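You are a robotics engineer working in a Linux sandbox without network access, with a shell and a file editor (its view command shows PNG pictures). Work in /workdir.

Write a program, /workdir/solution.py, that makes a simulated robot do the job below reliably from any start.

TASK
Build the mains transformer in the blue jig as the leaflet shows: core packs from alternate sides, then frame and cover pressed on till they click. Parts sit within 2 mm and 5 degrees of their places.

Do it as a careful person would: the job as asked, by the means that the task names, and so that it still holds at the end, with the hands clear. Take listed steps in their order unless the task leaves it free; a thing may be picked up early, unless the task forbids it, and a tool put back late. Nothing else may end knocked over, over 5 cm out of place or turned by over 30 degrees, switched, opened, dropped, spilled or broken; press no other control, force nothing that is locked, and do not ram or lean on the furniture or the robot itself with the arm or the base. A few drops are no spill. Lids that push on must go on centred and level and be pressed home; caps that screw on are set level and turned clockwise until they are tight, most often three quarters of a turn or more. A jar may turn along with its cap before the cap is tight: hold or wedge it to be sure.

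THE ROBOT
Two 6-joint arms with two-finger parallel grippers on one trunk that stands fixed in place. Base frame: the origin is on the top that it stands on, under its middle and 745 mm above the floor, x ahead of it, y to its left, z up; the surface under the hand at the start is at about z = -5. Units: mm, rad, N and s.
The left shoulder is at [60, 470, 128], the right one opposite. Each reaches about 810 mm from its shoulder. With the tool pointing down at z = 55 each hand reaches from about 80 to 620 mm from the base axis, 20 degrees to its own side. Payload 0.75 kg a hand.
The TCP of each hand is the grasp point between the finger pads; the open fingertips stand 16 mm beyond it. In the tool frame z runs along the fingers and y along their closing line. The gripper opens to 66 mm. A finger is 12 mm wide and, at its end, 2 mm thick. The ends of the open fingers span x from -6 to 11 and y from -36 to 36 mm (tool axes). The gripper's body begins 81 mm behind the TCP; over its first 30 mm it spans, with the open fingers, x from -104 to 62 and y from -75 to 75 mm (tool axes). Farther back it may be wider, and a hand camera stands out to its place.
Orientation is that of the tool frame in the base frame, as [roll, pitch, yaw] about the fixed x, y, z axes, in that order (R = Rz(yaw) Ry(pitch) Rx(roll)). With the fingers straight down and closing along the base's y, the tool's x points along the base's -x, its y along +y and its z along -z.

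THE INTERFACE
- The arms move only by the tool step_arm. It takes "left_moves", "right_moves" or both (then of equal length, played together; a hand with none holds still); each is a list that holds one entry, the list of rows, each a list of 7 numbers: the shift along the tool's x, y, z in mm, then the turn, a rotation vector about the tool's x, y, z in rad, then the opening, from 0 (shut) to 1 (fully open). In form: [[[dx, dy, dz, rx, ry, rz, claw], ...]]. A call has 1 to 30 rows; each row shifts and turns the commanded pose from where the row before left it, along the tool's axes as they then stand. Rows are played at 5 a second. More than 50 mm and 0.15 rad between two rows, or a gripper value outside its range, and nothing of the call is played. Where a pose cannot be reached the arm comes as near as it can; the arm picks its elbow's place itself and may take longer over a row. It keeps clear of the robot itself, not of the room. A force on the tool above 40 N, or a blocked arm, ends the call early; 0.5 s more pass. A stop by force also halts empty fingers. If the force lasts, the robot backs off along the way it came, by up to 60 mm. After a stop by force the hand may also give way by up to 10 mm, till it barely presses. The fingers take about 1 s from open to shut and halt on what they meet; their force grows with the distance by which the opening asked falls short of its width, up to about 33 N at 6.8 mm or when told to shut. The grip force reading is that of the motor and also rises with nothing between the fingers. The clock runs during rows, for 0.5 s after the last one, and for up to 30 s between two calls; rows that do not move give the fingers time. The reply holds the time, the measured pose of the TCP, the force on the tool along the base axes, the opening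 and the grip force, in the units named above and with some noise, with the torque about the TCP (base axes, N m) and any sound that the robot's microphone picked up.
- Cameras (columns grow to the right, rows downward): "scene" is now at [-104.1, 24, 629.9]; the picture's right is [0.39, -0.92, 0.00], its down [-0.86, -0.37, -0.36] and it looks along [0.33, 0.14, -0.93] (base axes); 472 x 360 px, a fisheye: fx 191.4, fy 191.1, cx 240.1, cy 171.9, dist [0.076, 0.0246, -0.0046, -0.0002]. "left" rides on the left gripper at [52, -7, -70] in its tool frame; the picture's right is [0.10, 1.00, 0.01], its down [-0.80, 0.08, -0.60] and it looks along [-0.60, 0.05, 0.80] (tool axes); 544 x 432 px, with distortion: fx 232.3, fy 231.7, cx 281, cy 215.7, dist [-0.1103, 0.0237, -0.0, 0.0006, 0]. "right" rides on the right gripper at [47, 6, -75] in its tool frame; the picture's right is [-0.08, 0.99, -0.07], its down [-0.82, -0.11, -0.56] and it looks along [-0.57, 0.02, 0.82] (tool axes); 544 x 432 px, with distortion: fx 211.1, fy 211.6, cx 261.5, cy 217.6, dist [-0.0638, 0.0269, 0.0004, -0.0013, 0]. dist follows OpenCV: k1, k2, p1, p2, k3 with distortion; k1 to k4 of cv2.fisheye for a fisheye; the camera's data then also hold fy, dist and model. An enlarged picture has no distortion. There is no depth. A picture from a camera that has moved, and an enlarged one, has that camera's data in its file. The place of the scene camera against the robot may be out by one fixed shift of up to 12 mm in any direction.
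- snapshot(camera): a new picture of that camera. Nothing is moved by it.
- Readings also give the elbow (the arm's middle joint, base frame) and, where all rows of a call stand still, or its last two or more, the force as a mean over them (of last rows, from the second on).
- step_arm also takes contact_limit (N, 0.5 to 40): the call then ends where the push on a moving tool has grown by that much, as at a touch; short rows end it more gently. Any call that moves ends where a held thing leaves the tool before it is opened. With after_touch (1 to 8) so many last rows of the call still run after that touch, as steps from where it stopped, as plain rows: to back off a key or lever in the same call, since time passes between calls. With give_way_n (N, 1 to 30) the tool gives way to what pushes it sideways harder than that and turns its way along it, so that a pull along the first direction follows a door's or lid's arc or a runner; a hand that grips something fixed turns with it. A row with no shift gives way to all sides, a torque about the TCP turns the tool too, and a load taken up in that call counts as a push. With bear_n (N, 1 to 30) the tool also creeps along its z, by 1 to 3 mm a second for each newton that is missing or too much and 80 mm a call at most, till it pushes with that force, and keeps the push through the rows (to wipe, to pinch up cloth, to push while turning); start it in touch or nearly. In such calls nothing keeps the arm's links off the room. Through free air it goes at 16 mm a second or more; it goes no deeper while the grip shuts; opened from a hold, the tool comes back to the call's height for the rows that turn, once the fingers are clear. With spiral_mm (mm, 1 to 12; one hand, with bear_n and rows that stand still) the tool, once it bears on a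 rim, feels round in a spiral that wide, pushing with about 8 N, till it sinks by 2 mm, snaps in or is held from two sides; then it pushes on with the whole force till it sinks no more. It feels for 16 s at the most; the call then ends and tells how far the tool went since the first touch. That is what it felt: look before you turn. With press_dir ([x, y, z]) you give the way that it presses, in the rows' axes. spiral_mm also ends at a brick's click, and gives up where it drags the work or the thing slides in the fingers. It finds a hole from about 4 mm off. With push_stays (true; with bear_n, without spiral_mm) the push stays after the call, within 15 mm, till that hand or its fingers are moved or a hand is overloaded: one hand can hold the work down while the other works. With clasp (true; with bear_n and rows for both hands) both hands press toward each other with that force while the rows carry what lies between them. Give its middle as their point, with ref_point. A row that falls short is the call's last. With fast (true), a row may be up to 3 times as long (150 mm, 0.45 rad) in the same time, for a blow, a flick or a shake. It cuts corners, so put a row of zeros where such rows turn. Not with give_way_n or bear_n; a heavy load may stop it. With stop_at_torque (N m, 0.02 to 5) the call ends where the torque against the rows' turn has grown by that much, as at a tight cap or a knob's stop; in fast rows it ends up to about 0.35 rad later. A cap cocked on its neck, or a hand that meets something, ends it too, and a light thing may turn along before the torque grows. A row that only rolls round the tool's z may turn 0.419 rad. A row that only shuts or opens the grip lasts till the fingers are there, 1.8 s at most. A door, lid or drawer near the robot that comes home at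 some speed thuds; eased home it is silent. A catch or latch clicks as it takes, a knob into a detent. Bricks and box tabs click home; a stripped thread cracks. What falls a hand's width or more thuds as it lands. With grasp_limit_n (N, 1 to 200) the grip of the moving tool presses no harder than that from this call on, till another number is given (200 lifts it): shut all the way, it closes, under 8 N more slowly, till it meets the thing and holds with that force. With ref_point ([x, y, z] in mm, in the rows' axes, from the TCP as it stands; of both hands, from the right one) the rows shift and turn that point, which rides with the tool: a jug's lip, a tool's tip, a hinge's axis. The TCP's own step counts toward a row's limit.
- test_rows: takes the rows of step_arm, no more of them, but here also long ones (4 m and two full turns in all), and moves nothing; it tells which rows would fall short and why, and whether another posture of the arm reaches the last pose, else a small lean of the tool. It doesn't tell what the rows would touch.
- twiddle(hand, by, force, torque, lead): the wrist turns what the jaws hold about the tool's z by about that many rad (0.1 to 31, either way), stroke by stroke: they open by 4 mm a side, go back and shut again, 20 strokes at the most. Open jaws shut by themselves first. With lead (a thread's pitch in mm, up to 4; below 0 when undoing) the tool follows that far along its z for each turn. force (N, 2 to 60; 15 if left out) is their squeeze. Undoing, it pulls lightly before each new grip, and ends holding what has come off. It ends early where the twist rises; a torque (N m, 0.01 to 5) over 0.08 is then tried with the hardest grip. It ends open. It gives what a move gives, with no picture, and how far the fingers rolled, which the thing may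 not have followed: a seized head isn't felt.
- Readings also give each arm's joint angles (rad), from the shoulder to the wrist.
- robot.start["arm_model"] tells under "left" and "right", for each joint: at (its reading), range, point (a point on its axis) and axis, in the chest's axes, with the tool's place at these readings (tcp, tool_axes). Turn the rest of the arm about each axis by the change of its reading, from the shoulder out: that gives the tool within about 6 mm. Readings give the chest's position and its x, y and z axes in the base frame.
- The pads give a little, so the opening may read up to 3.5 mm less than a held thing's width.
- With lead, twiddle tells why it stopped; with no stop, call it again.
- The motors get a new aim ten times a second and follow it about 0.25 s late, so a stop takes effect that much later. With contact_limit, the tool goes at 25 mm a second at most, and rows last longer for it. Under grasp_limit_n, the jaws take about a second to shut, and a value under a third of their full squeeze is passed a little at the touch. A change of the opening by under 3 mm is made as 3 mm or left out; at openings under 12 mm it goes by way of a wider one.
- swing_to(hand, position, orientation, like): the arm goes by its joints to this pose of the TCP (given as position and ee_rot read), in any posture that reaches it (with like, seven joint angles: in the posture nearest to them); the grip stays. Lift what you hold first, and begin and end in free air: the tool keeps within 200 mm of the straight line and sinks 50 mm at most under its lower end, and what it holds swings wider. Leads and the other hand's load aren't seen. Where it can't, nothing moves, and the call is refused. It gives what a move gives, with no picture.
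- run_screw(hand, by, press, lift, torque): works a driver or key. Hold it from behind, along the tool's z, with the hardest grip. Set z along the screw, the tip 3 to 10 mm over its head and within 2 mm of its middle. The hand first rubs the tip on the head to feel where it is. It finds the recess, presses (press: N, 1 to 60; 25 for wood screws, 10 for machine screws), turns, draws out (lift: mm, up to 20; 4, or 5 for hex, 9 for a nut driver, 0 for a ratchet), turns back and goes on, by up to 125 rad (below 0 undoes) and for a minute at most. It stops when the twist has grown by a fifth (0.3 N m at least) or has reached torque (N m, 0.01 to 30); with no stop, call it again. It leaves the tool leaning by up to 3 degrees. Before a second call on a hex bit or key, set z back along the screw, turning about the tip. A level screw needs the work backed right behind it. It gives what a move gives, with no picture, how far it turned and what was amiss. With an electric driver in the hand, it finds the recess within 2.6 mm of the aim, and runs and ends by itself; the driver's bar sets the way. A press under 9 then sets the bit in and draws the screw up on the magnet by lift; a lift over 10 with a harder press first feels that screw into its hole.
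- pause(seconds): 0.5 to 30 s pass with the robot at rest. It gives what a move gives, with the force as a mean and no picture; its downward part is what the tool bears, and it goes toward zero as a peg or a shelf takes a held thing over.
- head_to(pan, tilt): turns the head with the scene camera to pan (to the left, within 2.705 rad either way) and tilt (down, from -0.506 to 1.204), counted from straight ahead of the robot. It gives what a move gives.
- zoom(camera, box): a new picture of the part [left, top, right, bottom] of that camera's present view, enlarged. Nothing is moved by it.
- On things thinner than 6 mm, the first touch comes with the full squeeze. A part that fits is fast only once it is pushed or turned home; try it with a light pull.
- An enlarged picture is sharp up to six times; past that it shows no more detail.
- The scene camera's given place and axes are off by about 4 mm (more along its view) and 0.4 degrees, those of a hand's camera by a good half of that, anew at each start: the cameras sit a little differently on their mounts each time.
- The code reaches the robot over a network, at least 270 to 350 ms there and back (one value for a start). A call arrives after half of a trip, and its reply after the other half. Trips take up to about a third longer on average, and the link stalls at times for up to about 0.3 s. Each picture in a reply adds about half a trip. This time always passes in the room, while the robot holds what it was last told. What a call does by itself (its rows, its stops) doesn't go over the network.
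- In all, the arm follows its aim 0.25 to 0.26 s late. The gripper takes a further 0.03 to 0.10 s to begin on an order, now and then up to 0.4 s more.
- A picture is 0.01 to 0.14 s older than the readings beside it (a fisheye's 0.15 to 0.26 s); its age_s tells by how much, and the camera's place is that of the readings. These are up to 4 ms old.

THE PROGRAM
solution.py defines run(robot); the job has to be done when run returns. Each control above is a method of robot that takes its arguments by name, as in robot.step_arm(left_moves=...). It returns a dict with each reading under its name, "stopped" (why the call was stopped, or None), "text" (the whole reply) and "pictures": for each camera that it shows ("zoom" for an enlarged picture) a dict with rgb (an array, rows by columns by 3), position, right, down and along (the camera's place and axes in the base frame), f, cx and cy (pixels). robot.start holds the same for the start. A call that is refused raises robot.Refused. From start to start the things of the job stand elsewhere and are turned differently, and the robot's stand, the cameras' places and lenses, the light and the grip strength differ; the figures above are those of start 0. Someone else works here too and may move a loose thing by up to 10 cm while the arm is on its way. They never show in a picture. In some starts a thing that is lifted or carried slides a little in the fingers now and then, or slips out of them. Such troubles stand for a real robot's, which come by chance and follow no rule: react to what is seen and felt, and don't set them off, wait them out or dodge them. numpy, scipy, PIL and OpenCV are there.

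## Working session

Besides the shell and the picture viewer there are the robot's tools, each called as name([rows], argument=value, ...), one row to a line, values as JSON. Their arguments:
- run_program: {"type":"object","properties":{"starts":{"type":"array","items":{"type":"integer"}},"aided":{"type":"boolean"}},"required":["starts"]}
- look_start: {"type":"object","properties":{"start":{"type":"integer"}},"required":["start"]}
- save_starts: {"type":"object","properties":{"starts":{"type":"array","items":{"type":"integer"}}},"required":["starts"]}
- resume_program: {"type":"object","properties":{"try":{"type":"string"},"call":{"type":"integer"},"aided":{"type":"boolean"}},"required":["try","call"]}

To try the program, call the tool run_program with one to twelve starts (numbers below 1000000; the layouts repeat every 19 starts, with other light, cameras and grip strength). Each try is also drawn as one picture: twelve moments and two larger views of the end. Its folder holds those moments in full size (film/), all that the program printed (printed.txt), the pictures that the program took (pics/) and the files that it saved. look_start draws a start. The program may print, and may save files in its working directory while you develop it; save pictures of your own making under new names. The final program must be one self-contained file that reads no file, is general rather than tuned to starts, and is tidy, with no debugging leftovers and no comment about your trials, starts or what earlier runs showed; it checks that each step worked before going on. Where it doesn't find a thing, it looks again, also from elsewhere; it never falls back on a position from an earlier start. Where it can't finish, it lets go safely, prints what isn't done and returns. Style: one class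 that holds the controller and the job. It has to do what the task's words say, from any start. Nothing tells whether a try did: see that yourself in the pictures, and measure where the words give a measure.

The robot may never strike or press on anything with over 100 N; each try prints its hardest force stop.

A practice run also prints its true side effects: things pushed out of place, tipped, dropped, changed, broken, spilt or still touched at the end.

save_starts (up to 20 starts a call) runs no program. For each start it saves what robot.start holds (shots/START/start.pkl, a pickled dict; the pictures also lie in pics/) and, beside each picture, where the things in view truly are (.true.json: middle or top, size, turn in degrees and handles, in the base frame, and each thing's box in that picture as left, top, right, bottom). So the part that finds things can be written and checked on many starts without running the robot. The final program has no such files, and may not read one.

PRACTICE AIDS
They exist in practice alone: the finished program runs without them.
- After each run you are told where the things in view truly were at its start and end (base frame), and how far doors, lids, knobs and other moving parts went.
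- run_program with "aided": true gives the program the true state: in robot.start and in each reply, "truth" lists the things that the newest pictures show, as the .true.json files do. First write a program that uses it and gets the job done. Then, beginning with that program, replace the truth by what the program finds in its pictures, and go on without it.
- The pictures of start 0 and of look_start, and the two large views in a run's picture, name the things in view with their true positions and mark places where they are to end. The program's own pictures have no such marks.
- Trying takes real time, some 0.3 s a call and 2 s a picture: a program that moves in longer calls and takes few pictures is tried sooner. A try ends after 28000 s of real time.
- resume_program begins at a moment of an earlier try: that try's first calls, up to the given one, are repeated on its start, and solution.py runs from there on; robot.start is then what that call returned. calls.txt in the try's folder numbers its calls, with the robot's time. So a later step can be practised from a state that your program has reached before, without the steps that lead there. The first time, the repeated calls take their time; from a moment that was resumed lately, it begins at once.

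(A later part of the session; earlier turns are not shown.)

```bash
cd /workdir && cat src/b_shapes.py
```

```text
# ------------------------------------------------------------------ shapes

def make_shape(name, solids, lines=None, spacing=1.5, halo=0.4, **patches):
    """A shape: convex solids that block the view, and sample points along its edges.

    A line is given by its two ends; a rounded edge by the ends of its axis and
    the vector from there to its crest.  Patches are points that have a hue, the
    most telling hue first.
    """
    samples = []
    for line in lines or [solids[0][:2]]:
        a, b, bulge = np.array([*line, (0, 0, 0)][:3], float)
        count = max(1, int(round(norm(b - a) / spacing)) - 1)
        samples += [(a + (b - a) * (k + 1) / (count + 1), (b - a) / norm(b - a), bulge)
                    for k in range(count)]
    planes = [np.unique(ConvexHull(s).equations.round(6), axis=0) for s in solids]
    every = np.concatenate(solids)
    return Shape(name, planes, every.min(0), every.max(0), *np.swapaxes(samples, 0, 1),
                 patches, halo)


def block(xs, ys, zs):
    return np.array(list(itertools.product(xs, ys, zs)), float)


def both(half):
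    return (-half, half)


def loop(points):
    return list(zip(points, points[1:] + points[:1]))


def ring(x, y, z):
    """The outline of a level rectangle with these half sides."""
    return loop([(-x, -y, z), (x, -y, z), (x, y, z), (-x, y, z)])


def posts(x, y, low, high):
    return [((a, b, low), (a, b, high)) for a in both(x) for b in both(y)]


def cage(x, y, low, high):
    return ring(x, y, low) + ring(x, y, high) + posts(x, y, low, high)


def pillow(x, y, low, high, radius):
    """The solid and the edges of a box with rounded edges."""
    centre = np.array([0, 0, (low + high) / 2])
    lines = [(a, b, radius * np.sign((np.add(a, b) / 2 - centre).round(6)) / np.sqrt(2))
             for a, b in cage(x - radius, y - radius, low + radius, high - radius)]
    cut = 0.3 * radius
    return block(both(x - cut), both(y - cut), (low + cut, high - cut)), lines


def disc(x, y, z, radius):
    return np.array([apply(flat(x, y, z, k * 30 * DEG), (radius, 0, 0)) for k in range(12)])


def jig_shape():
    """Origin: the middle of the pocket, level with the deck; x runs along the deck."""
    x, y, pocket_x, pocket_y = 75, 22.9, 13.75, 18.05
    plate, lines = pillow(94.9, 44.85, -DECK, 8 - DECK, 2)
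    solids = [plate, block(both(x), both(y), (-DECK, -POCKET))]
    solids += [block((s * pocket_x, s * x), both(y), (-POCKET - 1, 0)) for s in both(1)]
    solids += [block(both(x), (s * pocket_y, s * y), (-POCKET - 1, 0)) for s in both(1)]
    lines += cage(x, y, 8 - DECK, 0) + cage(pocket_x, pocket_y, -POCKET, 0)
    for bolt in block(both(85), both(35), [10 - DECK]):
        lines += loop([bolt + apply(turn(z=k * 60 * DEG), (0, 4.2, 0)) for k in range(6)])
    return make_shape("jig", solids, lines, 2.0)


def coil_shape():
    """Origin: the middle of its foot; the tunnel runs along x."""
    x, y, top, flange, winding = 13.1, 17.35, 49.85, 1.5, 16.7
    wide, floor, roof = 9.6, 8.05, 41.8
    terminals, lines = pillow(11.6, 13, 48.8, 53.1, 0.8)
    solids = [terminals]
    for xs in ((-x, flange - x), (x - flange, x)):
        solids += [block(xs, (s * wide, s * y), (0, top)) for s in both(1)]
        solids += [block(xs, both(y), zs) for zs in ((0, floor), (roof, top))]
    solids += [block(both(x), (s * wide, s * (winding - 0.2)), (floor, roof)) for s in both(1)]
    solids += [block(both(x), both(13), zs) for zs in ((2, floor), (roof, top - 2))]
    for end in both(x):
        lines += loop([(end, -y, 0), (end, y, 0), (end, y, top), (end, -y, top)])
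        lines += loop([(end, -wide, floor), (end, wide, floor),
                       (end, wide, roof), (end, -wide, roof)])
    lines += posts(x - flange, y, 0, top) + posts(8.15, winding, 7, 42)
    lines += [(tip, tip * (1 - flange / x, 1, 1)) for tip in block(both(x), both(y), (0, top))] * 2
    lines += [((-10, 11 * s, 6), (10, 11 * s, 6), (0, 4 * s, -4)) for s in both(1)]
    tape = np.r_[block((-5, 0, 5), both(winding), (15, 25, 35, 42)),
                 block((-5, 0, 5), both(15), [48]), block((-5, 0, 5), both(6), [2])]
    return make_shape("coil", solids, lines, yellow=tape,
                      pale=block(both(x), both(13.5), (5, 15, 25, 35, 45)))


def e_shape():
    """Origin: the middle of its underside; the legs point along x."""
    solids = [block((-18, -9), both(27), (0, LAYER))]
    solids += [block(both(18), ys, (0, LAYER)) for ys in ((-27, -18), (-9, 9), (18, 27))]
    plan = [(-18, -27), (18, -27), (18, -18), (-9, -18), (-9, -9), (18, -9)]
    plan += [(a, -b) for a, b in plan[::-1]]
    lines = [line for z in (0, LAYER) for line in loop([(a, b, z) for a, b in plan])]
    lines += [((a, b, 0), (a, b, LAYER)) for a, b in plan]
    face = np.r_[block((-13.5, -4, 5, 14), (-22.5, -4, 4, 22.5), (0, LAYER)),
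                 block([-13.5], both(13.5), (0, LAYER))]
    sides = np.r_[block((-12, -4, 4, 12), both(27), [4]), block(both(18), (-22.5, 0, 22.5), [4])]
    return make_shape("E pack", solids, lines, grey=face, dark=sides)


def i_shape():
    """Origin: the middle of its underside; it runs along y."""
    ys = np.linspace(-23, 23, 9)
    return make_shape("I pack", [block(both(4.5), both(27), (0, LAYER))], cage(4.5, 27, 0, LAYER),
                      grey=block(both(1.5), ys, (0, LAYER)), dark=block(both(4.5), ys, [4]))


def frame_shape():
    """Origin: the middle of its foot; the two legs stand on either side along x."""
    x, y, top, wall, window_x, window_y, toe, knee = 25, 27, 35.3, 1.5, 14, 18.3, 26.3, 4
    solids, lines = [], ring(x, y, top) + ring(window_x, window_y, top)
    for s in both(1):
        leg = (s * (x - wall), s * x)
        solids += [block(leg, both(y), (knee, top)),
                   np.r_[block(leg, both(y), [knee]), block([s * toe], both(y), [0])],
                   block((s * window_x, s * x), both(y), (top - wall, top)),
                   block(both(x), (s * window_y, s * y), (top - wall, top))]
        lines += [((s * toe, -y, 0), (s * toe, y, 0)),
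                  ((wall - x, s * y, top - wall), (x - wall, s * y, top - wall))]
    lines += posts(x, y, knee, top) + posts(x - wall, y, knee, top - wall)
    face = np.r_[block(both(19.5), (-22, -8, 8, 22), (top - wall, top)),
                 block(both(6), both(22.5), (top - wall, top))]
    return make_shape("frame", solids, lines, grey=face,
                      shaded=block(both(x), (-20, 0, 20), (8, 18, 28)))


def cover_shape():
    """Origin: the middle of its rim."""
    solid, lines = pillow(14.65, 16.65, 0, 15.1, 1.25)
    faces = np.r_[block((-11, 0, 11), (-13, 0, 13), (0, 15.1)),
                  block(both(14.65), both(8), [7.5]), block(both(8), both(16.65), [7.5])]
    return make_shape("cover", [solid], lines, 1.0, orange=faces)


def rest_shape(name, y):
    """Two wooden bars, joined by a flat one, on which packs lie."""
    solids, lines = [], []
    for x, size in ((-43.6, (7.2, y, 0, REST)), (43.6, (7.2, y, 0, REST)), (0, (38, 8, 0, 5))):
        solids.append(block(both(size[0]), both(size[1]), size[2:]) + (x, 0, 0))
        lines += list(np.add(cage(*size), (x, 0, 0)))
    return make_shape(name, solids, lines, 3.0, halo=0.0, wood=np.r_[
        block(both(43.6), np.linspace(5 - y, y - 5, 7), [REST]), block((-20, 0, 20), [0], [5])])


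def finger_section(opening, side, up):
    """The corners of a finger, some way up from its end: two inner ones, two outer ones."""
    inner, outer = opening / 2 - 0.06 + 0.096 * up, opening / 2 + 1.4 + 0.405 * up
    front, back, z = 8.6 + 0.213 * up, -1.48 - 0.351 * up, TIP[2] - up
    return [(back, side * inner, z), (front, side * inner, z),
            (front, side * outer, z), (back, side * outer, z)]


def finger_backs(opening, ups=(0, 7, 15, 28, 42, 56)):
    """Points on the outer faces of both fingers, in the tool frame."""
    ends = np.array([finger_section(opening, side, up)[2:] for side in both(1) for up in ups])
    return np.r_[ends[:, 0], ends[:, 1], ends.mean(1)]


@functools.cache
def swept(width, opening):
    """Points that the fingers pass as they come along the tool's z and close on a width."""
    tips = np.concatenate([finger_section(opening, side, 0)[:2] for side in both(1)])
    return np.concatenate([finger_backs(width), finger_backs(opening, range(0, 60, 3)),
                           *(tips - (0, 0, up) for up in range(0, 60, 3))])


def fingers_shape(opening):
    """Both fingers in the tool frame."""
    solids, lines = [], []
    for side in both(1):
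        end, root, base = (finger_section(opening, side, up) for up in (0, 30, 70))
        solids.append(np.array(end + base))
        lines += [end[0:2], end[1:3], (end[0], root[0]), (end[2], root[2])]
    return make_shape("fingers", solids, lines, 1.0, halo=0.8)


DECK, POCKET, LAYER, REST = 29.7, 8.3, 8.0, 13.5
TIP = np.array([3.55, 0, 15.7])
JIG, COIL, E_PACK, I_PACK = jig_shape(), coil_shape(), e_shape(), i_shape()
FRAME, COVER = frame_shape(), cover_shape()
RESTS = [rest_shape("long rest", 72.5), rest_shape("short rest", 47.5)]
BOARD = turn(x=60 * DEG)
LEAFLET = make_shape("leaflet", [np.r_[apply(BOARD, block(both(222), (-3, 320), [0])),
                                       block(both(222), [200], [0])]])
POLE = Body(make_shape("pole", [np.r_[disc(0, 0, -10, 55), disc(0, 0, 38, 52), disc(0, 0, 52, 40)],
                                np.r_[disc(0, 0, 40, 35), disc(0, 0, 100, 29)],
                                np.r_[disc(0, 0, 100, 22), disc(-160, 0, 600, 28)]]), frame())
STAND = make_shape("arm stand", [block((-215, 125), both(115), (-140, -118)),
                                 np.r_[disc(0, 0, -128, 75), disc(0, 0, 60, 75)]])
GUARDED = Body(make_shape("guarded zone", [block((-200, 0), both(72), (-140, -30))] + [
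    np.concatenate([disc(*centre, 77) for centre in block([x], both(y), (-98, -37))])
    for x, y in ((-18, 38), (37, 26))]), frame())


def is_pack(shape):
    return shape.name.endswith("pack")


def is_rest(shape):
    return shape.name.endswith("rest")


def placed(body, pose):
    return body._replace(pose=pose)


def moved(body, by):
    return body._replace(pose=by @ body.pose)


def corners(body):
    return apply(body.pose, block(*zip(body.shape.low, body.shape.high)) * body.scale)


def middle(body):
    return apply(body.pose, (body.shape.low + body.shape.high) / 2 * body.scale)


def rocked(body, angles):
    """The body, turned about its middle by a rotation vector."""
    return moved(body, frame(at=middle(body)) @ turn(*angles) @ frame(at=-middle(body)))


def up_of(body):
    """The axis of the body, with its sign, that points most nearly upward."""
    row = body.pose[2, :3]
    return np.sign(row) * (np.abs(row) == np.abs(row).max())


def levelled(body):
    """The body, turned about its middle until it lies level on its nearest face."""
    axis = np.cross(body.pose[:3, :3] @ up_of(body), (0, 0, 1))
    return rocked(body, axis / np.sinc(np.arcsin(norm(axis)) / np.pi))


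def upended(body):
    """The body, turned upside down where it is."""
    height = 49.85 if body.shape is COIL else body.shape.low[2] + body.shape.high[2]
    return placed(body, body.pose @ shift(z=height * body.scale) @ turn(x=np.pi))


def leans(body):
    return tilt_of(body.pose, up_of(body)) > 0.07


def set_on(body, spot):
    """The body, shifted until it lies on a spot."""
    return moved(body, frame(at=spot - np.r_[middle(body)[:2], corners(body)[:, 2].min()]))


def clearance(body, points):
    """How far each point lies outside the body, at least."""
    local = apply(inv(body.pose), points)
    return np.min([(local @ planes[:, :3].T + planes[:, 3] * body.scale).max(-1)
                   for planes in body.shape.solids], 0)


def overlap(a, b, margin=0.0):
    """Whether the outlines of two bodies on the table come within a margin of each other."""
    boxes = []
    for body in (a, b):
        centre, size, angle = cv2.minAreaRect(corners(body)[:, :2].astype(np.float32))
        boxes.append((centre, tuple(np.maximum(np.add(size, margin), 1)), angle))
    return cv2.rotatedRectangleIntersection(*boxes)[0] != cv2.INTERSECT_NONE


def collides(a, b):
    """Whether two bodies cannot both be where they are."""
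    points = np.r_[apply(a.pose, a.shape.points * a.scale), [middle(a)]]
    return (clearance(b, points).min() < -2.5
            or (a.shape is b.shape and norm(middle(a) - middle(b)) < 7))


def twins(a, b):
    """Whether two bodies are two rough sightings of the same thing."""
    return (a.shape is b.shape and norm((middle(a) - middle(b))[:2]) < 22
            and abs(a.pose[:3, 1] @ b.pose[:3, 1]) > 0.99)


def hides(body, eye, points, grow=-0.05):
    """Which points the body, grown by a margin, hides from the eye."""
    back = inv(body.pose)
    eye = apply(back, eye) / body.scale
    rays = apply(back, points) / body.scale - eye
    hidden = np.zeros(len(rays), bool)
    for planes in body.shape.solids:
        rate = planes[:, :3] @ rays.T
        rate[np.abs(rate) < 1e-9] = 1e-9
        when = (grow - planes[:, 3] - planes[:, :3] @ eye)[:, None] / rate
        hidden |= np.where(rate < 0, when, 0).max(0) < np.where(rate > 0, when, 1).min(0)
    return hidden


def edges(body, eye):
    """Points and tangents of the body's edges as seen from the eye, and which of them exist."""
    points = apply(body.pose, body.shape.points * body.scale)
    tangents = body.shape.tangents @ body.pose[:3, :3].T
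    bulges = body.shape.bulges @ body.pose[:3, :3].T * body.scale
    aside = np.cross(points - eye, tangents)
    aside /= norms(aside)[:, None] + 1e-9
    radius, lean = norms(bulges), (aside * bulges).sum(1)
    return (points + aside * (np.sign(lean) * radius)[:, None], tangents,
            np.abs(lean) >= 0.707 * radius)
```

```bash
cd /workdir && cat src/a_geom.py && cat src/f_motion.py
```

```text
"""Builds an EI mains transformer in its jig with two soft-jointed arms.

The scene camera finds the things.  The hand cameras then measure, by fitting
solid models to edges, where a part lies, how it sits in the fingers and where
the jig is; every fine move closes the loop on these measurements.
Lengths are in mm, angles in rad, and poses are 4 x 4 matrices.
"""
import contextlib
import functools
import itertools
from collections import Counter, namedtuple
from types import SimpleNamespace

import cv2
import numpy as np
from scipy.spatial import ConvexHull
from scipy.spatial.transform import Rotation

HANDS = ("left", "right")
DEG = np.pi / 180

Shape = namedtuple("Shape", "name solids low high points tangents bulges patches halo")
Body = namedtuple("Body", "shape pose scale", defaults=[1.0])
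View = namedtuple("View", "picture pose f size tone maps")
Fit = namedtuple("Fit", "body support information")
Plan = namedtuple("Plan", "cost arm index part grip berth", defaults=[None])


# ---------------------------------------------------------------- geometry

def frame(rot=None, at=None):
    pose = np.eye(4)
    if rot is not None:
        pose[:3, :3] = rot
    if at is not None:
        pose[:3, 3] = at
    return pose


def shift(x=0.0, y=0.0, z=0.0):
    return frame(at=(x, y, z))


def turn(x=0.0, y=0.0, z=0.0):
    """The pose that turns by a rotation vector."""
    return frame(cv2.Rodrigues(np.array([x, y, z], float))[0])


def inv(pose):
    return frame(pose[:3, :3].T, -pose[:3, :3].T @ pose[:3, 3])


def rotvec(pose):
    return Rotation.from_matrix(pose[:3, :3]).as_rotvec()


def apply(pose, points):
    return np.asarray(points, float) @ pose[:3, :3].T + pose[:3, 3]


def gap(a, b):
    """Shift and rotation vector that lead from pose a to b, in the outer axes."""
    return np.r_[b[:3, 3] - a[:3, 3], rotvec(b[:3, :3] @ a[:3, :3].T)]


def nudged(pose, step):
    """The pose after a shift and a turn about its own origin, in the outer axes."""
    return frame(turn(*step[3:6])[:3, :3] @ pose[:3, :3], pose[:3, 3] + step[:3])


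def yaw_of(pose):
    return np.arctan2(pose[1, 0] - pose[0, 1], pose[0, 0] + pose[1, 1])


def tilt_of(pose, axis=(0, 0, 1)):
    """How far an axis of the pose leans from the vertical."""
    return np.arccos(np.clip(pose[2, :3] @ axis, -1, 1))


def lean_of(tool):
    return tilt_of(tool, (0, 0, -1))


def flat(x, y, z, yaw):
    return shift(x, y, z) @ turn(z=yaw)


def norm(vector):
    return float(np.linalg.norm(vector))


def norms(vectors):
    return np.linalg.norm(vectors, axis=-1)


def between(a, b, share):
    return nudged(a, gap(a, b) * share)


def cheapest(plans):
    """The plans that can be carried out, the best first."""
    return sorted((plan for plan in plans if plan.cost < np.inf), key=lambda plan: plan.cost)
# -------------------------------------------------------------- controller

# What the filter estimates.  For each arm: six joint offsets, four terms of sag, a fixed and
# a wandering error of the tool.  Then the things' scale, the jig and the part in view.
ARM_DOUBT = np.r_[[0.03] * 6, [0.006] * 4, [0.8] * 3, [0.005] * 3, [0.35] * 3, [0.002] * 3]
SCALE_SLOT, JIG_SLOTS, PART_SLOTS = 44, np.arange(45, 51), np.arange(51, 57)
FULL_OPENING = 66.0

# The leaflet's steps: each part and its place on the jig, whose x runs from left to right.
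STEPS = [Body(COIL, shift(z=-POCKET)),
         *[Body(shape, turn(z=np.pi * (k + side)) @ shift(x, 0, k * LAYER))
           for k in range(4) for shape, side, x in ((E_PACK, 0, -4.5), (I_PACK, 1, -18.4))],
         Body(FRAME, frame()), Body(COVER, shift(z=41.5))]
LAST_PACK = 8

# From where each part goes home, and how far from there it arrives, in its own frame.
ENTRY = {"coil": (0, 0, POCKET + 3), "E pack": (-30, 0, 2.5), "I pack": (-4.5, 0, 2.5),
         "frame": (0, 0, 35), "cover": (0, 0, 10)}
ARRIVAL = {"coil": (0, 0, 14), "E pack": (-10, 0, 14), "I pack": (-10, 0, 14),
           "frame": (0, 0, 30), "cover": (0, 0, 16)}

# How the fingers take each upright part: (yaw, cost) of the hand, and (x, z, cost) of their tips.
GRIPS = {"coil": ([(90, 0), (-90, 0), (0, 0.5), (180, 0.5)], [(0, 41, 0)]),
         "E pack": ([(0, 0), (180, 2)], [(-1.5, 2, 0), (-10, 2, 0.5), (7, 2, 0.5)]),
         "I pack": ([(0, 0), (180, 2)], [(-2.5, 2, 0)]),
         "frame": ([(90, 0), (-90, 0)], [(0, 26, 0)]),
         "cover": ([(0, 0), (180, 0), (90, 0), (-90, 0)], [(0, 5, 0)])}
WIDTHS = {"coil": (26.2, 33.4), "E pack": (36, 54), "I pack": (9, 54), "frame": (52.6, 54),
          "cover": (29.3, 33.3)}
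OFF_CENTRE = {"coil": (5, 11), "E pack": (11, 22.5), "I pack": (0, 18), "frame": (0, 18),
              "cover": (8, 9)}
HEIGHTS = {"coil": (41, 25, 9), "E pack": (2,), "I pack": (2,), "frame": (26, 12), "cover": (5, 10)}
WEIGHTS = {"coil": 0.6, "E pack": 0.9, "I pack": 0.3, "frame": 0.5, "cover": 0.1}
PITCHES = (0, -0.2, 0.2, -0.38, 0.38)
CLICKING = ("frame", "cover")
HOVER, MOST_LEAN, MOST_ASIDE = 60, 1.05, 680
TOLERANCE = (2, 2, 2, 5 * DEG, 5 * DEG, 5 * DEG)
TURN_SLACK = (0.015, 0.015, 0.012)


class TransformerBuilder:
    """Moves the arms, keeps track of the things, and does the leaflet's steps."""

    def __init__(self, robot):
        self.robot, self.reading = robot, dict(robot.start)
        self.arms = []
        for k, hand in enumerate(HANDS):
            self.arm = SimpleNamespace(
                hand=hand, claw=1.0, errors=np.zeros(22), slots=np.arange(22) + 22 * k,
                shoulder=np.add(robot.start["arm_model"][hand]["point"][1],
                                robot.start["chest position"]),
                lens=robot.start["pictures"][hand], mount_fix=frame(), calibrated=False,
                bias=np.zeros(6), refused=[], adrift=True)
            self.arm.command = self.arm.looked_from = self.read()
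            self.arm.mount = inv(self.read()) @ camera_pose(self.arm.lens)
            self.arms.append(self.arm)
        self.doubt = np.diag(np.r_[ARM_DOUBT, ARM_DOUBT, 0.015, [10, 10, 7, 0, 0, 0.02] * 2] ** 2)
        self.fixtures = [POLE] + [Body(STAND, frame(at=arm.shoulder)) for arm in self.arms]
        self.jig, self.scale = None, 1.0
        self.scene = self.scene_jig = self.view = None
        self.scene_fix, self.first_seen = frame(), {}
        self.loose, self.free_spots, self.phantoms, self.scouted = [], [], [], []
        self.built, self.checked, self.faulty = [], 0, np.inf
        self.held = self.grip = self.way_out = self.lost = None
        self.chances = 0
        self.clicked = self.unsure = self.troubled = False

    # ---- where the tool is

    def read(self):
        """The tool's pose by the motors."""
        angles = self.reading[self.arm.hand + "_ee_rot"]
        return frame(Rotation.from_euler("xyz", angles).as_matrix(),
                     self.reading[self.arm.hand + "_position"])

    def opening(self):
        return self.reading[self.arm.hand + "_opening"]

    def load(self):
        return norm(self.reading[self.arm.hand + "_force"])

    def joints(self):
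        return inverse(self.arm.shoulder, self.read())

    def sag(self, q):
        """The joints' errors for each of the ten terms that model them."""
        return np.c_[np.eye(6), np.diag(jacobian(self.arm.shoulder, q)[2] / 300)[:, 1:5]]

    def true_links(self, q):
        errors = self.arm.errors
        poses = links(self.arm.shoulder, q + self.sag(q) @ errors[:10])
        poses[6] = poses[6] @ nudged(frame(), errors[10:16] + errors[16:])
        return poses

    def tool(self):
        """The tool's true pose, as far as the cameras have shown it."""
        return self.true_links(self.joints())[6]

    def joints_for(self, tool):
        """What the joints read when the tool truly is at this pose."""
        errors = self.arm.errors
        q = inverse(self.arm.shoulder, tool @ inv(nudged(frame(), errors[10:16] + errors[16:])))
        return q - self.sag(q - errors[:6]) @ errors[:10]

    # ---- moving

    def note(self, reply):
        self.reading.update(reply)
        heard = reply["text"].partition("heard:")[2].partition("\n")[0]
        self.clicked |= "snap" in heard or "click" in heard
        return reply

    def rows(self, path):
        """The rows that lead the command through these joint angles, and where it ends."""
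        pose, rows = self.arm.command, []
        for q in path:
            goal = forward(self.arm.shoulder, q)
            way = gap(pose, goal)
            for left in range(int(max(norm(way[:3]) / 45, norm(way[3:]) / 0.14)) + 1, 0, -1):
                step = inv(pose) @ between(pose, goal, 1 / left)
                step = np.r_[step[:3, 3].round(1), (rotvec(step) / DEG).round(2) * DEG]
                rows.append([*step.tolist(), self.arm.claw])
                pose = pose @ nudged(frame(), step)
        return rows, pose

    def send(self, rows, **options):
        """Plays rows.  A stop or a row that falls short is a mishap."""
        for first in range(0, len(rows), 30):
            moves = {self.arm.hand + "_moves": [rows[first:first + 30]]}
            reply = self.note(self.robot.step_arm(**moves, **options))
            short = "out of reach" in reply["text"]
            if short:
                self.arm.refused.append(inverse(self.arm.shoulder, self.arm.command))
            if short or reply["stopped"]:
                self.arm.command, self.arm.adrift = self.read(), True
                raise RuntimeError(reply["stopped"] or "a pose was out of reach")

    def play(self, path, force=(0, 0, 0)):
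        """Leads the joints along a path while the fingertips push with a force (N)."""
        q = path[-1]
        rates = jacobian(self.arm.shoulder, q, apply(forward(self.arm.shoulder, q), TIP))[:3]
        weight = WEIGHTS[self.held.shape.name] * self.scale ** 3 if self.held else 0
        lean = self.arm.bias + np.add(force, (0, 0, weight)) @ rates / STIFFNESS
        rows, self.arm.command = self.rows([q + lean - droop(q) for q in path])
        self.send(rows)

    def reset_command(self):
        """Rows shift the commanded pose, which is only known for sure after a swing to it."""
        hand, q = self.arm.hand, self.joints()
        pose = forward(self.arm.shoulder, q + self.arm.bias - droop(q))
        self.note(self.robot.swing_to(
            hand=hand, position=pose[:3, 3].tolist(), like=self.reading[hand + "_joint angles"],
            orientation=Rotation.from_matrix(pose[:3, :3]).as_euler("xyz").tolist()))
        self.arm.command, self.arm.adrift = pose, False

    def steady(self):
        """Lets the arm come to rest, so that the readings hold for the next picture."""
        self.note(self.robot.pause(seconds=0.5))

    def set_claw(self, opening):
        self.arm.claw = float(np.clip(opening / FULL_OPENING, 0, 1))
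        self.send([[0.0] * 6 + [self.arm.claw]] * 2)

    def glide(self, goal, pace=3.0, force=(0, 0, 0)):
        """Moves the tool straight; each joint's command leads by what its friction takes."""
        start = self.tool()
        way = gap(start, goal)
        count = int(max(norm(way[:3]), 150 * norm(way[3:])) / pace) + 3
        shares = 1 - np.linspace(1, 0, count + 1) ** 1.4
        path = np.clip([self.joints_for(between(start, goal, share)) for share in shares],
                       np.minimum(JOINT_LOW, self.joints()), np.maximum(JOINT_HIGH, self.joints()))
        pull = np.clip(np.diff(path, axis=0) / np.diff(shares)[:, None] / 0.002, -1, 1)
        first = path[0] + 0.7 * drag(path[0]) * pull[0]
        self.play([first, *(path[1:] + drag(path[-1]) * pull)], force)
        DBG.move(self, 'glide', path[-1], path[0], force)  # dbg

    def business_end(self):
        """The point that has to be placed, in the tool's frame."""
        return self.held.pose[:3, 3] if self.held else TIP

    def miss(self, goal):
        """The shift and the turn that would bring the business end to where the goal has it."""
        end = frame(at=self.business_end())
        return gap(self.tool() @ end, goal @ end)

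    def trim(self, goal, aside, height, force=None):
        """Mends a small miss with the few joints that serve best; the others stay stuck.

        A dying shake takes those joints through their friction.  With a force, the tool
        is to bear on something.  While it is in the air, the miss tunes the commands.
        """
        q, slack = self.joints(), np.array([aside, aside, height, *TURN_SLACK])
        rates = jacobian(self.arm.shoulder, q, apply(self.read(), self.business_end()))
        rates, miss = rates / slack[:, None], self.miss(goal) / slack

        def step_of(free):
            return np.linalg.lstsq(rates * free, miss, rcond=None)[0]

        def expected(free):
            return norm(np.c_[rates @ step_of(free) - miss, 0.4 * rates * SCATTER * free])

        choices = np.array(list(itertools.product((0, 1), repeat=6)))[1:]
        free = min(choices if force is None else choices[choices[:, 1] == 1], key=expected)
        target, shake = q + step_of(free), (drag(q) + BREAKAWAY) * free
        self.play([target + shake * (1.3 - 0.13 * k) * (-1) ** k for k in range(8)] + [target],
                  (0, 0, 0) if force is None else force)
        DBG.move(self, 'trim', target, q, force)  # dbg
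        if force is None or self.miss(goal)[2] < -1.5:
            self.arm.bias += 0.3 * free * np.clip(target - self.joints(), -0.01, 0.01)

    def settle(self, goal, aside, height, force=None, tries=8):
        """Trims until the business end is within a slack (mm) of where the goal has it.

        Gives the distance that is left.
        """
        bias = self.arm.bias.copy()
        if norm(self.miss(goal)[:3]) > 4 and force is None:
            self.glide(goal)
        for _ in range(tries):
            miss = np.abs(self.miss(goal))
            if norm(miss[:2]) < aside and (miss[2:] < (height, *TURN_SLACK)).all():
                break
            self.trim(goal, aside, height, force)
            if self.load() > 22:
                break
        DBG.say('settle', _, self.miss(goal) * DBG.U, force)  # dbg
        if self.miss(goal)[2] < -1.5 and self.reading[self.arm.hand + "_force"][2] > 5:
            self.arm.bias = bias
        return norm(self.miss(goal)[:3])

    def rise(self, by):
        self.glide(shift(z=by) @ self.tool(), 5.0)

    # ---- finding a way

    def table(self):
        return self.jig.pose[2, 3] - DECK * self.scale if self.jig else 0.0

    def assembly(self):
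        return [Body(b.shape, self.jig.pose @ b.pose, self.scale) for b in self.built]

    def things(self):
        return [self.jig, *self.assembly(), *self.loose] if self.jig else []

    def room(self, path, working=False):
        """The room that the arm has at each of these joint angles.

        The fingertips of a working hand don't count.  The robot keeps its arm off the
        pole by the readings, so these count there, too.  What stands far out to the sides
        isn't known, so the arm keeps away from there.
        """
        ends = finger_backs(58, (15, 28, 42, 56)) if working else finger_backs(self.opening())
        if self.held and not working:
            box = np.linspace(self.held.shape.low, self.held.shape.high, 4) * self.scale
            ends = np.r_[ends, apply(self.held.pose, block(*box.T))]
        spheres = np.r_[SPHERES, np.c_[np.full(len(ends), 6), ends, np.zeros(len(ends))]]
        poses = np.array([(self.true_links(q), links(self.arm.shoulder, q)) for q in path])
        on = poses[:, :, spheres[:, 0].astype(int)].swapaxes(0, 1)
        true, read = np.einsum("kpsij,sj->kpsi", on[..., :3, :3], spheres[:, 1:4]) + on[..., :3, 3]
        least = np.minimum.reduce([true[..., 2] - self.table(), clearance(POLE, read),
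                                   MOST_ASIDE - np.abs(true[..., 1])])
        for body in self.fixtures:
            own = (spheres[:, 0] == 1) * (body.shape is STAND)
            least = np.minimum(least, clearance(body, true) + 1000 * own)
        for body in self.things():
            least = np.minimum(least, clearance(body, true) + 1000 * working * (spheres[:, 4] == 0))
        return (least - spheres[:, 4]).min(1)

    def room_at(self, tool):
        """The room that the arm has for work at a tool pose; none if it can't be there."""
        q = self.joints_for(tool)
        if within_range(q, 0.1) and all(np.abs(q - bad).max() > 0.05 for bad in self.arm.refused):
            return self.room([q], working=True)[0]
        return 0.0

    def route(self, goal):
        """Joint angles at the corners of a free way to the goal, as low and short as may be."""
        start = self.joints()
        ends, rooms = [self.true_links(q)[6] for q in (start, goal)], self.room([start, goal])
        spare = min(4, leeway([start, goal], self.opening())) - 1

        def via(pose, height, radius):
            out = pose[:2, 3] - self.arm.shoulder[:2]
            place = self.arm.shoulder[:2] + out * np.clip(norm(out), 170, radius) / norm(out)
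            return self.joints_for(frame(pose[:3, :3], (*place, max(height, pose[2, 3]))))

        def free(path, caution):
            places = np.array([self.true_links(q)[6, :3, 3] for q in path])
            needed = [min(room, 0.7 * room) - 1.5 + norms((places - end[:3, 3]) * caution)
                      for room, end in zip(rooms, ends)]
            return ((self.room(path) > np.minimum(np.minimum(*needed), 15)).all()
                    and leeway(path, self.opening()) > spare)

        low, top = sorted(pose[2, 3] for pose in ends)
        detours = sorted(itertools.product((low, top, top + 30, top + 70, top + 130, 330, 380),
                                           (900, 480, 400, 320, 240, 170)),
                         key=lambda detour: detour[0] - 0.3 * min(detour[1], 550))
        for aside, (height, radius) in itertools.product((0.5, 0.08), detours):
            lifts = np.minimum(height, (height, top + 30, low + 130, low + 60, low))
            for lift in np.unique(lifts)[::-1]:
                way = [start, via(ends[0], lift, 900), via(ends[0], height, radius),
                       via(ends[1], height, radius), via(ends[1], lift, 900), goal]
                if (all(within_range(q) or norm(q - start) < 1e-3 for q in way)
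                        and free(self.along(way, 15), (aside, aside, 0.08))):
                    return way
        self.arm.refused.append(goal)
        return None

    def along(self, way, stride):
        """Joint angles along a way, about a stride (mm) apart."""
        path = []
        for a, b in zip(way, way[1:]):
            speed = np.max([np.abs(jacobian(self.arm.shoulder, q) @ (b - a)) for q in (a, b)], 0)
            count = int(np.ceil(max(norm(speed[:3]), 200 * norm(speed[3:])) / stride - 0.02))
            path += [a + (b - a) * (k + 1) / count for k in range(count)]
        return path or [way[-1]]

    def travel(self, goal):
        """Goes through free air to a tool pose, or to joint angles."""
        goal = self.joints_for(goal) if goal.ndim == 2 else goal
        way = self.route(goal)
        if way is None:
            raise RuntimeError("there is no free way for the arm")
        self.play(self.along(way, 20 if self.held else 27) + [goal])

    def use(self, arm):
        """Makes this arm the working one; the other gets out of its way."""
        if arm is not self.arm:
            self.park()
            self.arm = arm

    def park(self):
        if np.abs(self.joints() - PARKED).max() > 0.1:
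            self.travel(PARKED)
```

```bash
cd /workdir && cat src/g_look.py
```

```text
    # ---- looking with a hand camera

    def zoom(self, camera, lens, points):
        """An enlarged picture that covers points given in the camera's frame."""
        uv, size = project(lens, points), np.array(lens["rgb"].shape[1::-1])
        low, high = np.clip(uv.min(0), 0, size - 60), np.clip(uv.max(0), 60, size)
        centre, half = (low + high) / 2, np.maximum((high - low) / 2, 30)
        box = np.r_[np.maximum(centre - half, 0), np.minimum(centre + half, size)]
        return self.robot.zoom(camera=camera, box=box.astype(int).tolist())["pictures"]["zoom"]

    def camera(self):
        return self.tool() @ self.arm.mount_fix @ self.arm.mount

    def hand_view(self, points, margin):
        local = apply(inv(self.camera()), points)[:, None] + block(both(margin), both(margin), [0])
        picture = self.zoom(self.arm.hand, self.arm.lens, local.reshape(-1, 3))
        return make_view(picture, self.tool() @ self.arm.mount_fix @ inv(self.read())
                         @ camera_pose(picture))

    def in_hand(self):
        return moved(self.held, self.tool())

    def in_the_way(self, body):
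        """What may hide parts of a body from the hand camera."""
        near = [b for b in self.things() + ([self.in_hand()] if self.held else [])
                if norm(middle(b) - middle(body)) < 170
                and (b.shape is not body.shape or norm(middle(b) - middle(body)) > 5)]
        return [Body(fingers_shape(self.opening()), self.tool()), *near]

    def calibrate_camera(self):
        """Finds how the camera truly sits against the fingers."""
        view = self.hand_view([self.tool()[:3, 3]], 55)
        fingers = Body(fingers_shape(self.opening()), self.tool())
        guesses = [moved(fingers, frame(at=view.pose[:3, 2] * d)) for d in range(-8, 9, 2)]
        best = max((fit(view, guess, (), spread(3, 3, 0.004, 0.004), fingers.pose, 1.0)
                    for guess in sweep(view, guesses, (), 9, 3, 0.5, 1.0)),
                   key=lambda found: found.support)
        DBG.view('fingers', view, [best.body], (), best.support, gap(fingers.pose, best.body.pose))  # dbg
        if best.support > 0.5:
            self.arm.mount_fix = inv(best.body.pose) @ fingers.pose @ self.arm.mount_fix
            self.arm.calibrated = True

    def sensitivity(self, body, slots):
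        """How the seen pose of a body departs from the believed one with each unknown."""
        q, tool, at = self.joints(), self.tool(), body.pose[:3, 3]
        joints = jacobian(self.arm.shoulder, q + self.arm.errors[:6], at) @ self.sag(q)
        axes = np.kron(np.eye(2), tool[:3, :3])
        axes[:3, 3:] = np.cross(tool[:3, :3].T, at - tool[:3, 3]).T
        rates = np.zeros((6, len(self.doubt)))
        rates[:, self.arm.slots] = -np.c_[joints, axes, axes]
        rates[:3, SCALE_SLOT] = self.camera()[:3, 3] - at
        rates[:, slots] = np.eye(6)
        return rates

    def forget(self, slots, doubt, keep=0.0):
        """Lets what is known of some unknowns fade towards a given doubt."""
        self.doubt[slots] *= keep
        self.doubt[:, slots] *= keep
        self.doubt[slots, slots] += (1 - keep ** 2) * np.square(doubt)

    def learn(self, body, slots, found):
        """Updates the arms' errors, the scale, the jig and a body from a sight of it."""
        errors, scale, jig = [arm.errors for arm in self.arms], self.scale, self.jig
        seen, information = inv(self.camera()) @ found.body.pose, found.information[:6, :6]
        noise = spread(0.1, 0.1, 0.002, 0.002)[:6, :6]
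        weight = np.linalg.solve(9 * np.eye(6) + information @ noise, information)
        change, now = np.zeros(len(self.doubt)), body

        def corrected(old, by):
            return Body(old.shape, nudged(old.pose, by), self.scale)

        for _ in range(3):
            rates = self.sensitivity(now, slots)
            gain = self.doubt @ rates.T @ np.linalg.solve(
                np.eye(6) + weight @ rates @ self.doubt @ rates.T, weight)
            sighted = self.camera() @ frame(seen[:3, :3], seen[:3, 3] * self.scale / scale)
            change = gain @ (gap(now.pose, sighted) + rates @ change)
            for arm, before in zip(self.arms, errors):
                arm.errors = before + change[arm.slots]
            self.scale = scale * np.exp(change[SCALE_SLOT])
            self.jig, now = corrected(jig, change[JIG_SLOTS]), corrected(body, change[slots])
        self.doubt -= gain @ rates @ self.doubt
        self.doubt = (self.doubt + self.doubt.T) / 2
        return now

    def match(self, view, body, doubt, axis=(0, 0, 1)):
        """The best fit of a body that may be off by a doubt, turned mainly about one axis."""
        others, sight = self.in_the_way(body), middle(body) - view.pose[:3, 3]
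        far, size = norm(sight), norm(body.shape.high - body.shape.low) / 2
        reach = 3 * np.sqrt(np.linalg.eigvalsh(doubt[:3, :3])[-1])
        cell = float(np.clip(reach / 12, 0.5, size / 30))

        def steps(limit, step):
            count = min(int(limit / step), 7)
            return np.arange(-count, count + 1) * max(step, limit / 7)

        turns = steps(3 * np.sqrt(axis @ doubt[3:6, 3:6] @ axis), 2 * cell / size)
        depths = steps(2.5 * np.sqrt(sight @ doubt[:3, :3] @ sight) / far ** 2, 2.5 * cell / size)
        guesses = [moved(rocked(body, np.multiply(axis, angle)), frame(at=sight * share))
                   for angle in turns for share in depths]
        starts = [body]
        if reach > 2:
            starts += sweep(view, guesses, others, reach, 3, cell, 2 * cell)
        fits = [fit(view, start, others, doubt, body.pose, 2 * cell) for start in starts]

        def merit(seen):
            off = gap(body.pose, seen.pose)
            return likeness(view, seen, others) - 0.005 * off @ np.linalg.solve(doubt[:6, :6], off)

        best = max((f._replace(support=merit(f.body)) for f in fits), key=lambda f: f.support)
        DBG.view('match ' + body.shape.name, view, [best.body], others, best.support, gap(body.pose, best.body.pose), prior=body, doubt=doubt)  # dbg
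        return best

    def locate(self, body, slots, also=()):
        """Looks at a body and learns from it; None if it isn't there."""
        self.steady()
        if not (self.arm.calibrated or self.held):
            self.calibrate_camera()
        travelled = norm(gap(self.arm.looked_from, self.read()) * [1, 1, 1, 150, 150, 150])
        keep = np.exp(-(travelled + 3) / 150)
        self.forget(self.arm.slots[16:], ARM_DOUBT[16:], keep)
        self.arm.errors[16:] *= keep
        self.arm.looked_from = self.read()
        body = body._replace(scale=self.scale)
        rates, doubt = self.sensitivity(body, slots), spread(0.5, 0.5, 0.004, 0.006)
        doubt[:6, :6] += 1.5 * rates @ self.doubt @ rates.T
        margin = 6 + 2.5 * np.sqrt(np.diag(doubt)[:2].max())
        self.view = self.hand_view(np.concatenate([corners(b) for b in (body, *also)]), margin)
        found = self.match(self.view, body, doubt)
        if found.support < 0.55 or (body.shape is I_PACK and hue_share(
                self.view, found.body, self.in_the_way(body),
                table_colour(self.view.picture["rgb"])) < 0.25):
            return None
        return self.learn(body, slots, found)

    def viewpoints(self, point, heights, margin):
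        """Joint angles with some room at which the camera sees a point between the fingers."""
        eye, poses = (self.arm.mount_fix @ self.arm.mount)[:3, 3], []
        for height, pitch, yaw in itertools.product(heights, (0, -0.3, 0.3), range(0, 360, 30)):
            pose = turn(z=yaw * DEG) @ DOWN @ turn(y=pitch)
            sight = pose[:3, :3] @ ((20, 0, TIP[2]) - eye)
            pose = frame(at=point - apply(pose, eye)) @ pose
            poses.append(frame(at=sight * (self.table() + height - pose[2, 3]) / sight[2]) @ pose)
        return [self.joints_for(pose) for pose in poses if self.room_at(pose) > margin]

    def calibrate_arm(self):
        """Looks at the jig from several sides, which shows the errors of the arm's joints.

        Tells how often the jig was seen.
        """
        visited, sights = [], 0
        for heights, margin in (((190, 260), 45), ((130, 190), 25), ((120, 230), 20),
                                ((120,), 20)):
            poses = self.viewpoints(self.jig.pose[:3, 3], heights, margin)
            if not poses:
                continue
            q = max(poses, key=lambda q: min(
                (norm((q - v) * (2, 2, 2, 1, 2, 0.6)) for v in visited),
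                default=-norm(q - self.joints())))
            visited.append(q)
            self.travel(q)
            sights += self.locate(self.jig, JIG_SLOTS) is not None
            DBG.say('cal', self.arm.hand, self.arm.errors[:10] * 1e3, self.scale, self.jig.pose[:3, 3], yaw_of(self.jig.pose) / DEG)  # dbg
        return sights

    # ---- looking with the scene camera

    def overview(self, pan):
        self.note(self.robot.head_to(pan=float(pan), tilt=1.15))
        self.scene = self.robot.snapshot(camera="scene")["pictures"]["scene"]
        return self.scene

    def scene_view(self, point, half):
        """An enlarged view of the table about a point, past the camera's pole."""
        pan = np.clip(np.round(np.arctan2(point[1], point[0] + 30) / 0.75), -3, 3) * 0.75
        if abs(pan - self.reading["head pan, tilt"][0]) > 0.1:
            self.overview(pan)
        around = point + block((-half, 0, half), (-half, 0, half), [0])
        picture = self.zoom("scene", self.scene,
                            apply(inv(self.scene_fix @ camera_pose(self.scene)), around))
        return make_view(picture, self.scene_fix @ camera_pose(picture))

    def find_jig(self):
        for pan in (0.0, 1.5, -1.5, 0.75, -0.75, 2.25, -2.25):
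            picture = self.overview(pan)
            _, tone = table_plan(picture, np.arange(-100, 400, 10), np.arange(-300, 300, 10), 0)
            for slab in blue_slabs(picture, np.median(tone, (0, 1)), 5):
                view = self.scene_view(slab[:3, 3], 140)
                guesses = [Body(JIG, shift(z=20) @ slab @ turn(z=a * DEG), scale)
                           for a in range(-8, 9, 2) for scale in np.arange(0.88, 1.13, 0.03)]
                for guess in sweep(view, guesses, [POLE], 30, 3, 2):
                    found = fit(view, grounded(view, guess, -5), [POLE],
                                spread(20, 0.5, 0.003, 0.1, 0.05), reach=4)
                    DBG.view('scene jig', view, [found.body], [POLE], found.support)  # dbg
                    if found.support > 0.65:
                        pose = found.body.pose
                        self.jig = placed(found.body, flat(*pose[:3, 3], yaw_of(pose)))
                        self.scale, self.scene_jig = found.body.scale, pose[:3, 3]
                        return
        raise RuntimeError("the jig was not found")

    def find_leaflet(self):
        """Finds the leaflet, and lets the jig's x run from its reader's left to right."""
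        found = []
        for pan in (2.25, 0.0, -2.25, 1.2, -1.2):
            found.append(match_leaflet(self.overview(pan), self.table(), self.jig.pose[:3, 3]))
            if found[-1][0] > 0.7:
                break
        score, leaflet = max(found, key=lambda item: item[0])
        DBG.say('leaflet', score, leaflet.pose[:3, 3], yaw_of(leaflet.pose) / DEG)  # dbg
        if score < 0.5:
            raise RuntimeError("the leaflet was not found")
        self.fixtures.append(leaflet)
        if leaflet.pose[:3, 0] @ self.jig.pose[:3, 0] < 0:
            self.jig = placed(self.jig, self.jig.pose @ turn(z=np.pi))

    # ---- finding the parts

    def busy_spots(self, view, centre, white, fingers):
        """The spots of a tile that show something, their hues and what hides them."""
        for spot in centre + block(*[np.arange(-105, 106, 70)] * 2, [0]):
            points, others = spot + block(*[np.arange(-36, 37, 2)] * 2, [15]), []
            for body in (*self.fixtures, *fingers):
                hidden = hides(body, view.pose[:3, 3], points, 8)
                points, others = points[~hidden], others + [body] * bool(hidden.any())
            uv = pixels(view, points)
            uv = (uv[inside(view, uv)] / 2).astype(int)
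            if len(uv) < 100:
                continue
            hue = hues(colours(view, points), white)
            if (edge_maps(view, 2)[:, uv[:, 1], uv[:, 0]].max(0) > 0.5).sum() >= 25:
                yield spot, hue, others + [b for b in self.things() if clearance(b, spot) < 80]
            elif len(uv) > 1300 and hue["grey"].mean() > 0.97 and all(
                    norm(spot - known) > 50 for known in self.free_spots):
                self.free_spots.append(spot)

    def levels(self, spot, disorder):
        """The heights over the table at which a part may lie about a spot."""
        levels = [0]
        if disorder == LEANING and clearance(self.jig, spot) < 40:
            top = max((corners(part)[:, 2].max() for part in self.built), default=0)
            near = np.abs(spot - self.jig.pose[:3, 3])[:2].max() < 55
            levels += list(DECK + np.arange(-3, top * near, 20))
        return levels

    def scan(self, view, centre, shapes, disorder, fingers=()):
        """Rates where parts might lie in one tile of the table."""
        white, found = table_colour(view.picture["rgb"]), []
        for spot, hue, others in self.busy_spots(view, centre, white, fingers):
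            for shape, level, how in itertools.product(
                    shapes, self.levels(spot, disorder), {min(disorder, LYING), disorder}):
                needed = list(shape.patches)[:2 if how == LYING else 1]
                if all(hue[name].sum() < 15 for name in needed):
                    continue
                resting = is_pack(shape) and disorder < LEANING
                guesses = [set_on(Body(shape, pose, 1.0 if is_rest(shape) else self.scale),
                                  spot + (0, 0, level + REST * resting))
                           for pose in attitudes(shape, how)]
                for score, body in search(view, guesses, 42, others, white, how == LEANING):
                    if resting and not on_rest(view, body, white):
                        body = grounded(view, body, spot[2])
                    if how > UPRIGHT and ends_swapped(view, body, others):
                        body = upended(body)
                    found.append((score, body))
        DBG.view('scan', view, [b for s, b in sorted(found, key=lambda f: -f[0]) if s > 0.5], fingers, max([s for s, b in found], default=0), doubt=centre)  # dbg
        return found

    def missing(self):
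        """The names of the things that still matter and whose places are not known."""
        needed = [shape.name for shape in RESTS + [step.shape for step in STEPS[len(self.built):]]]
        return set(Counter(needed) - Counter(part.shape.name for part in self.loose))

    def can_lie(self, body):
        """Whether a body has room where it is and something to lie on."""
        parts = [part for part in self.loose if not is_rest(part.shape)]
        for part in [] if is_rest(body.shape) else parts:
            below = middle(body)[2] < corners(part)[:, 2].max()
            if twins(body, part) or (below and overlap(body, part, -5)):
                return False
        if (any(collides(body, other) for other in self.things())
                or any(clearance(other, middle(body)) < 0 for other in self.fixtures)):
            return False
        sunk = moved(body, shift(z=-8))
        return corners(sunk)[:, 2].min() < self.table() + REST or any(
            collides(sunk, other) for other in self.things())

    def adopt(self, found, least):
        """Takes the best of what a scan has found for the missing things."""
        for score, body in sorted(found, key=lambda item: (item[1].shape is I_PACK, -item[0])):
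            body = body if leans(body) else levelled(body)
            doubts = sum(b.shape is body.shape and overlap(body, b, -5) for b in self.phantoms)
            doubts += 2 * (leans(body) and not any(overlap(body, b, 8) for b in self.things()))
            if (score > least + 0.06 * doubts and body.shape.name in self.missing()
                    and self.can_lie(body)):
                self.loose.append(body)
                self.first_seen.setdefault(body.shape.name, middle(body))
                DBG.say('found', body.shape.name, score, middle(body), yaw_of(body.pose) / DEG, body.pose[2, :3])  # dbg

    def tiles(self):
        return sorted(block((-170, 110, 390), (-420, -140, 140, 420), [self.table()]),
                      key=lambda centre: np.arctan2(centre[1], centre[0] + 30))

    def survey(self, centres, shapes, disorder, least=0.5):
        """Looks tiles of the table over with the scene camera, and turns it ahead again."""
        self.park()
        self.adopt([item for centre in centres for item in self.scan(
            self.scene_view(centre, 180), centre, shapes, disorder)], least)
        self.overview(0.0)

    def scout(self, centre, shapes, disorder, least=0.65):
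        """Looks one tile of the table over with a hand camera, each time from another side."""
        centre = np.array([*centre[:2], self.table()])

        def staleness(q):
            return norm(q - self.joints()) + 5 * sum(
                np.exp(-norm((q - before) * (5, 5, 5, 1, 1, 0.5))) for before in self.scouted)

        for arm in sorted(self.arms, key=lambda arm: norm(arm.shoulder - centre)):
            self.use(arm)
            poses = sorted(self.viewpoints(centre, (150,), 20), key=staleness)
            q = next(filter(self.route, poses[:3]), None)
            if q is not None:
                break
        else:
            return
        self.scouted.append(q)
        self.set_claw(FULL_OPENING)
        self.travel(q)
        view = self.hand_view(centre + block(both(110), both(110), [0]), 10)
        fingers = [Body(fingers_shape(self.opening()), self.tool())]
        for shape in shapes:
            if shape.name in self.missing():
                self.adopt(self.scan(view, centre, [shape], disorder, fingers), least)

    def look_for(self, shape, last_seen, disorder=UPRIGHT):
        """Looks for a part around where it was last seen, and everywhere if there is no other."""
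        near = np.array([*last_seen[:2], self.table()])
        close = [(self.scout, near, disorder, 0.75), (self.survey, [near], UPRIGHT, 0.8),
                 (self.scout, near, LEANING, 0.65), (self.scout, near, LEANING, 0.6)]
        grid = sorted(block(range(-200, 601, 160), range(-480, 481, 160), [self.table()]),
                      key=lambda centre: norm(centre - near))
        wide = [(self.survey, self.tiles(), LYING, 0.65)]
        wide += [(self.scout, centre, LEANING, 0.65) for centre in grid]
        for k, (look, where, how, least) in enumerate(close + wide):
            if shape.name not in self.missing() or (k >= len(close) and self.parts(shape)):
                return
            look(where, [shape], how, least)

    def parts(self, shape):
        """The loose parts of a shape, with their numbers."""
        return [item for item in enumerate(self.loose) if item[1].shape is shape]

    def find_parts(self):
        """The scene camera finds the parts; a hand camera makes sure of the packs."""
        self.survey(self.tiles(), [COIL, FRAME, COVER, E_PACK, I_PACK], UPRIGHT)
        for pack, rest in zip((E_PACK, I_PACK), RESTS):
            spots = np.array([middle(part) for _, part in self.parts(pack)])
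            self.loose = [part for part in self.loose if part.shape is not pack]
            for _ in range(2):
                if len(spots) and {pack.name, rest.name} & self.missing():
                    centre = spots[norms(spots - spots[0]) < 140].mean(0)
                    self.scout(centre, [pack, rest], UPRIGHT, 0.6)
```

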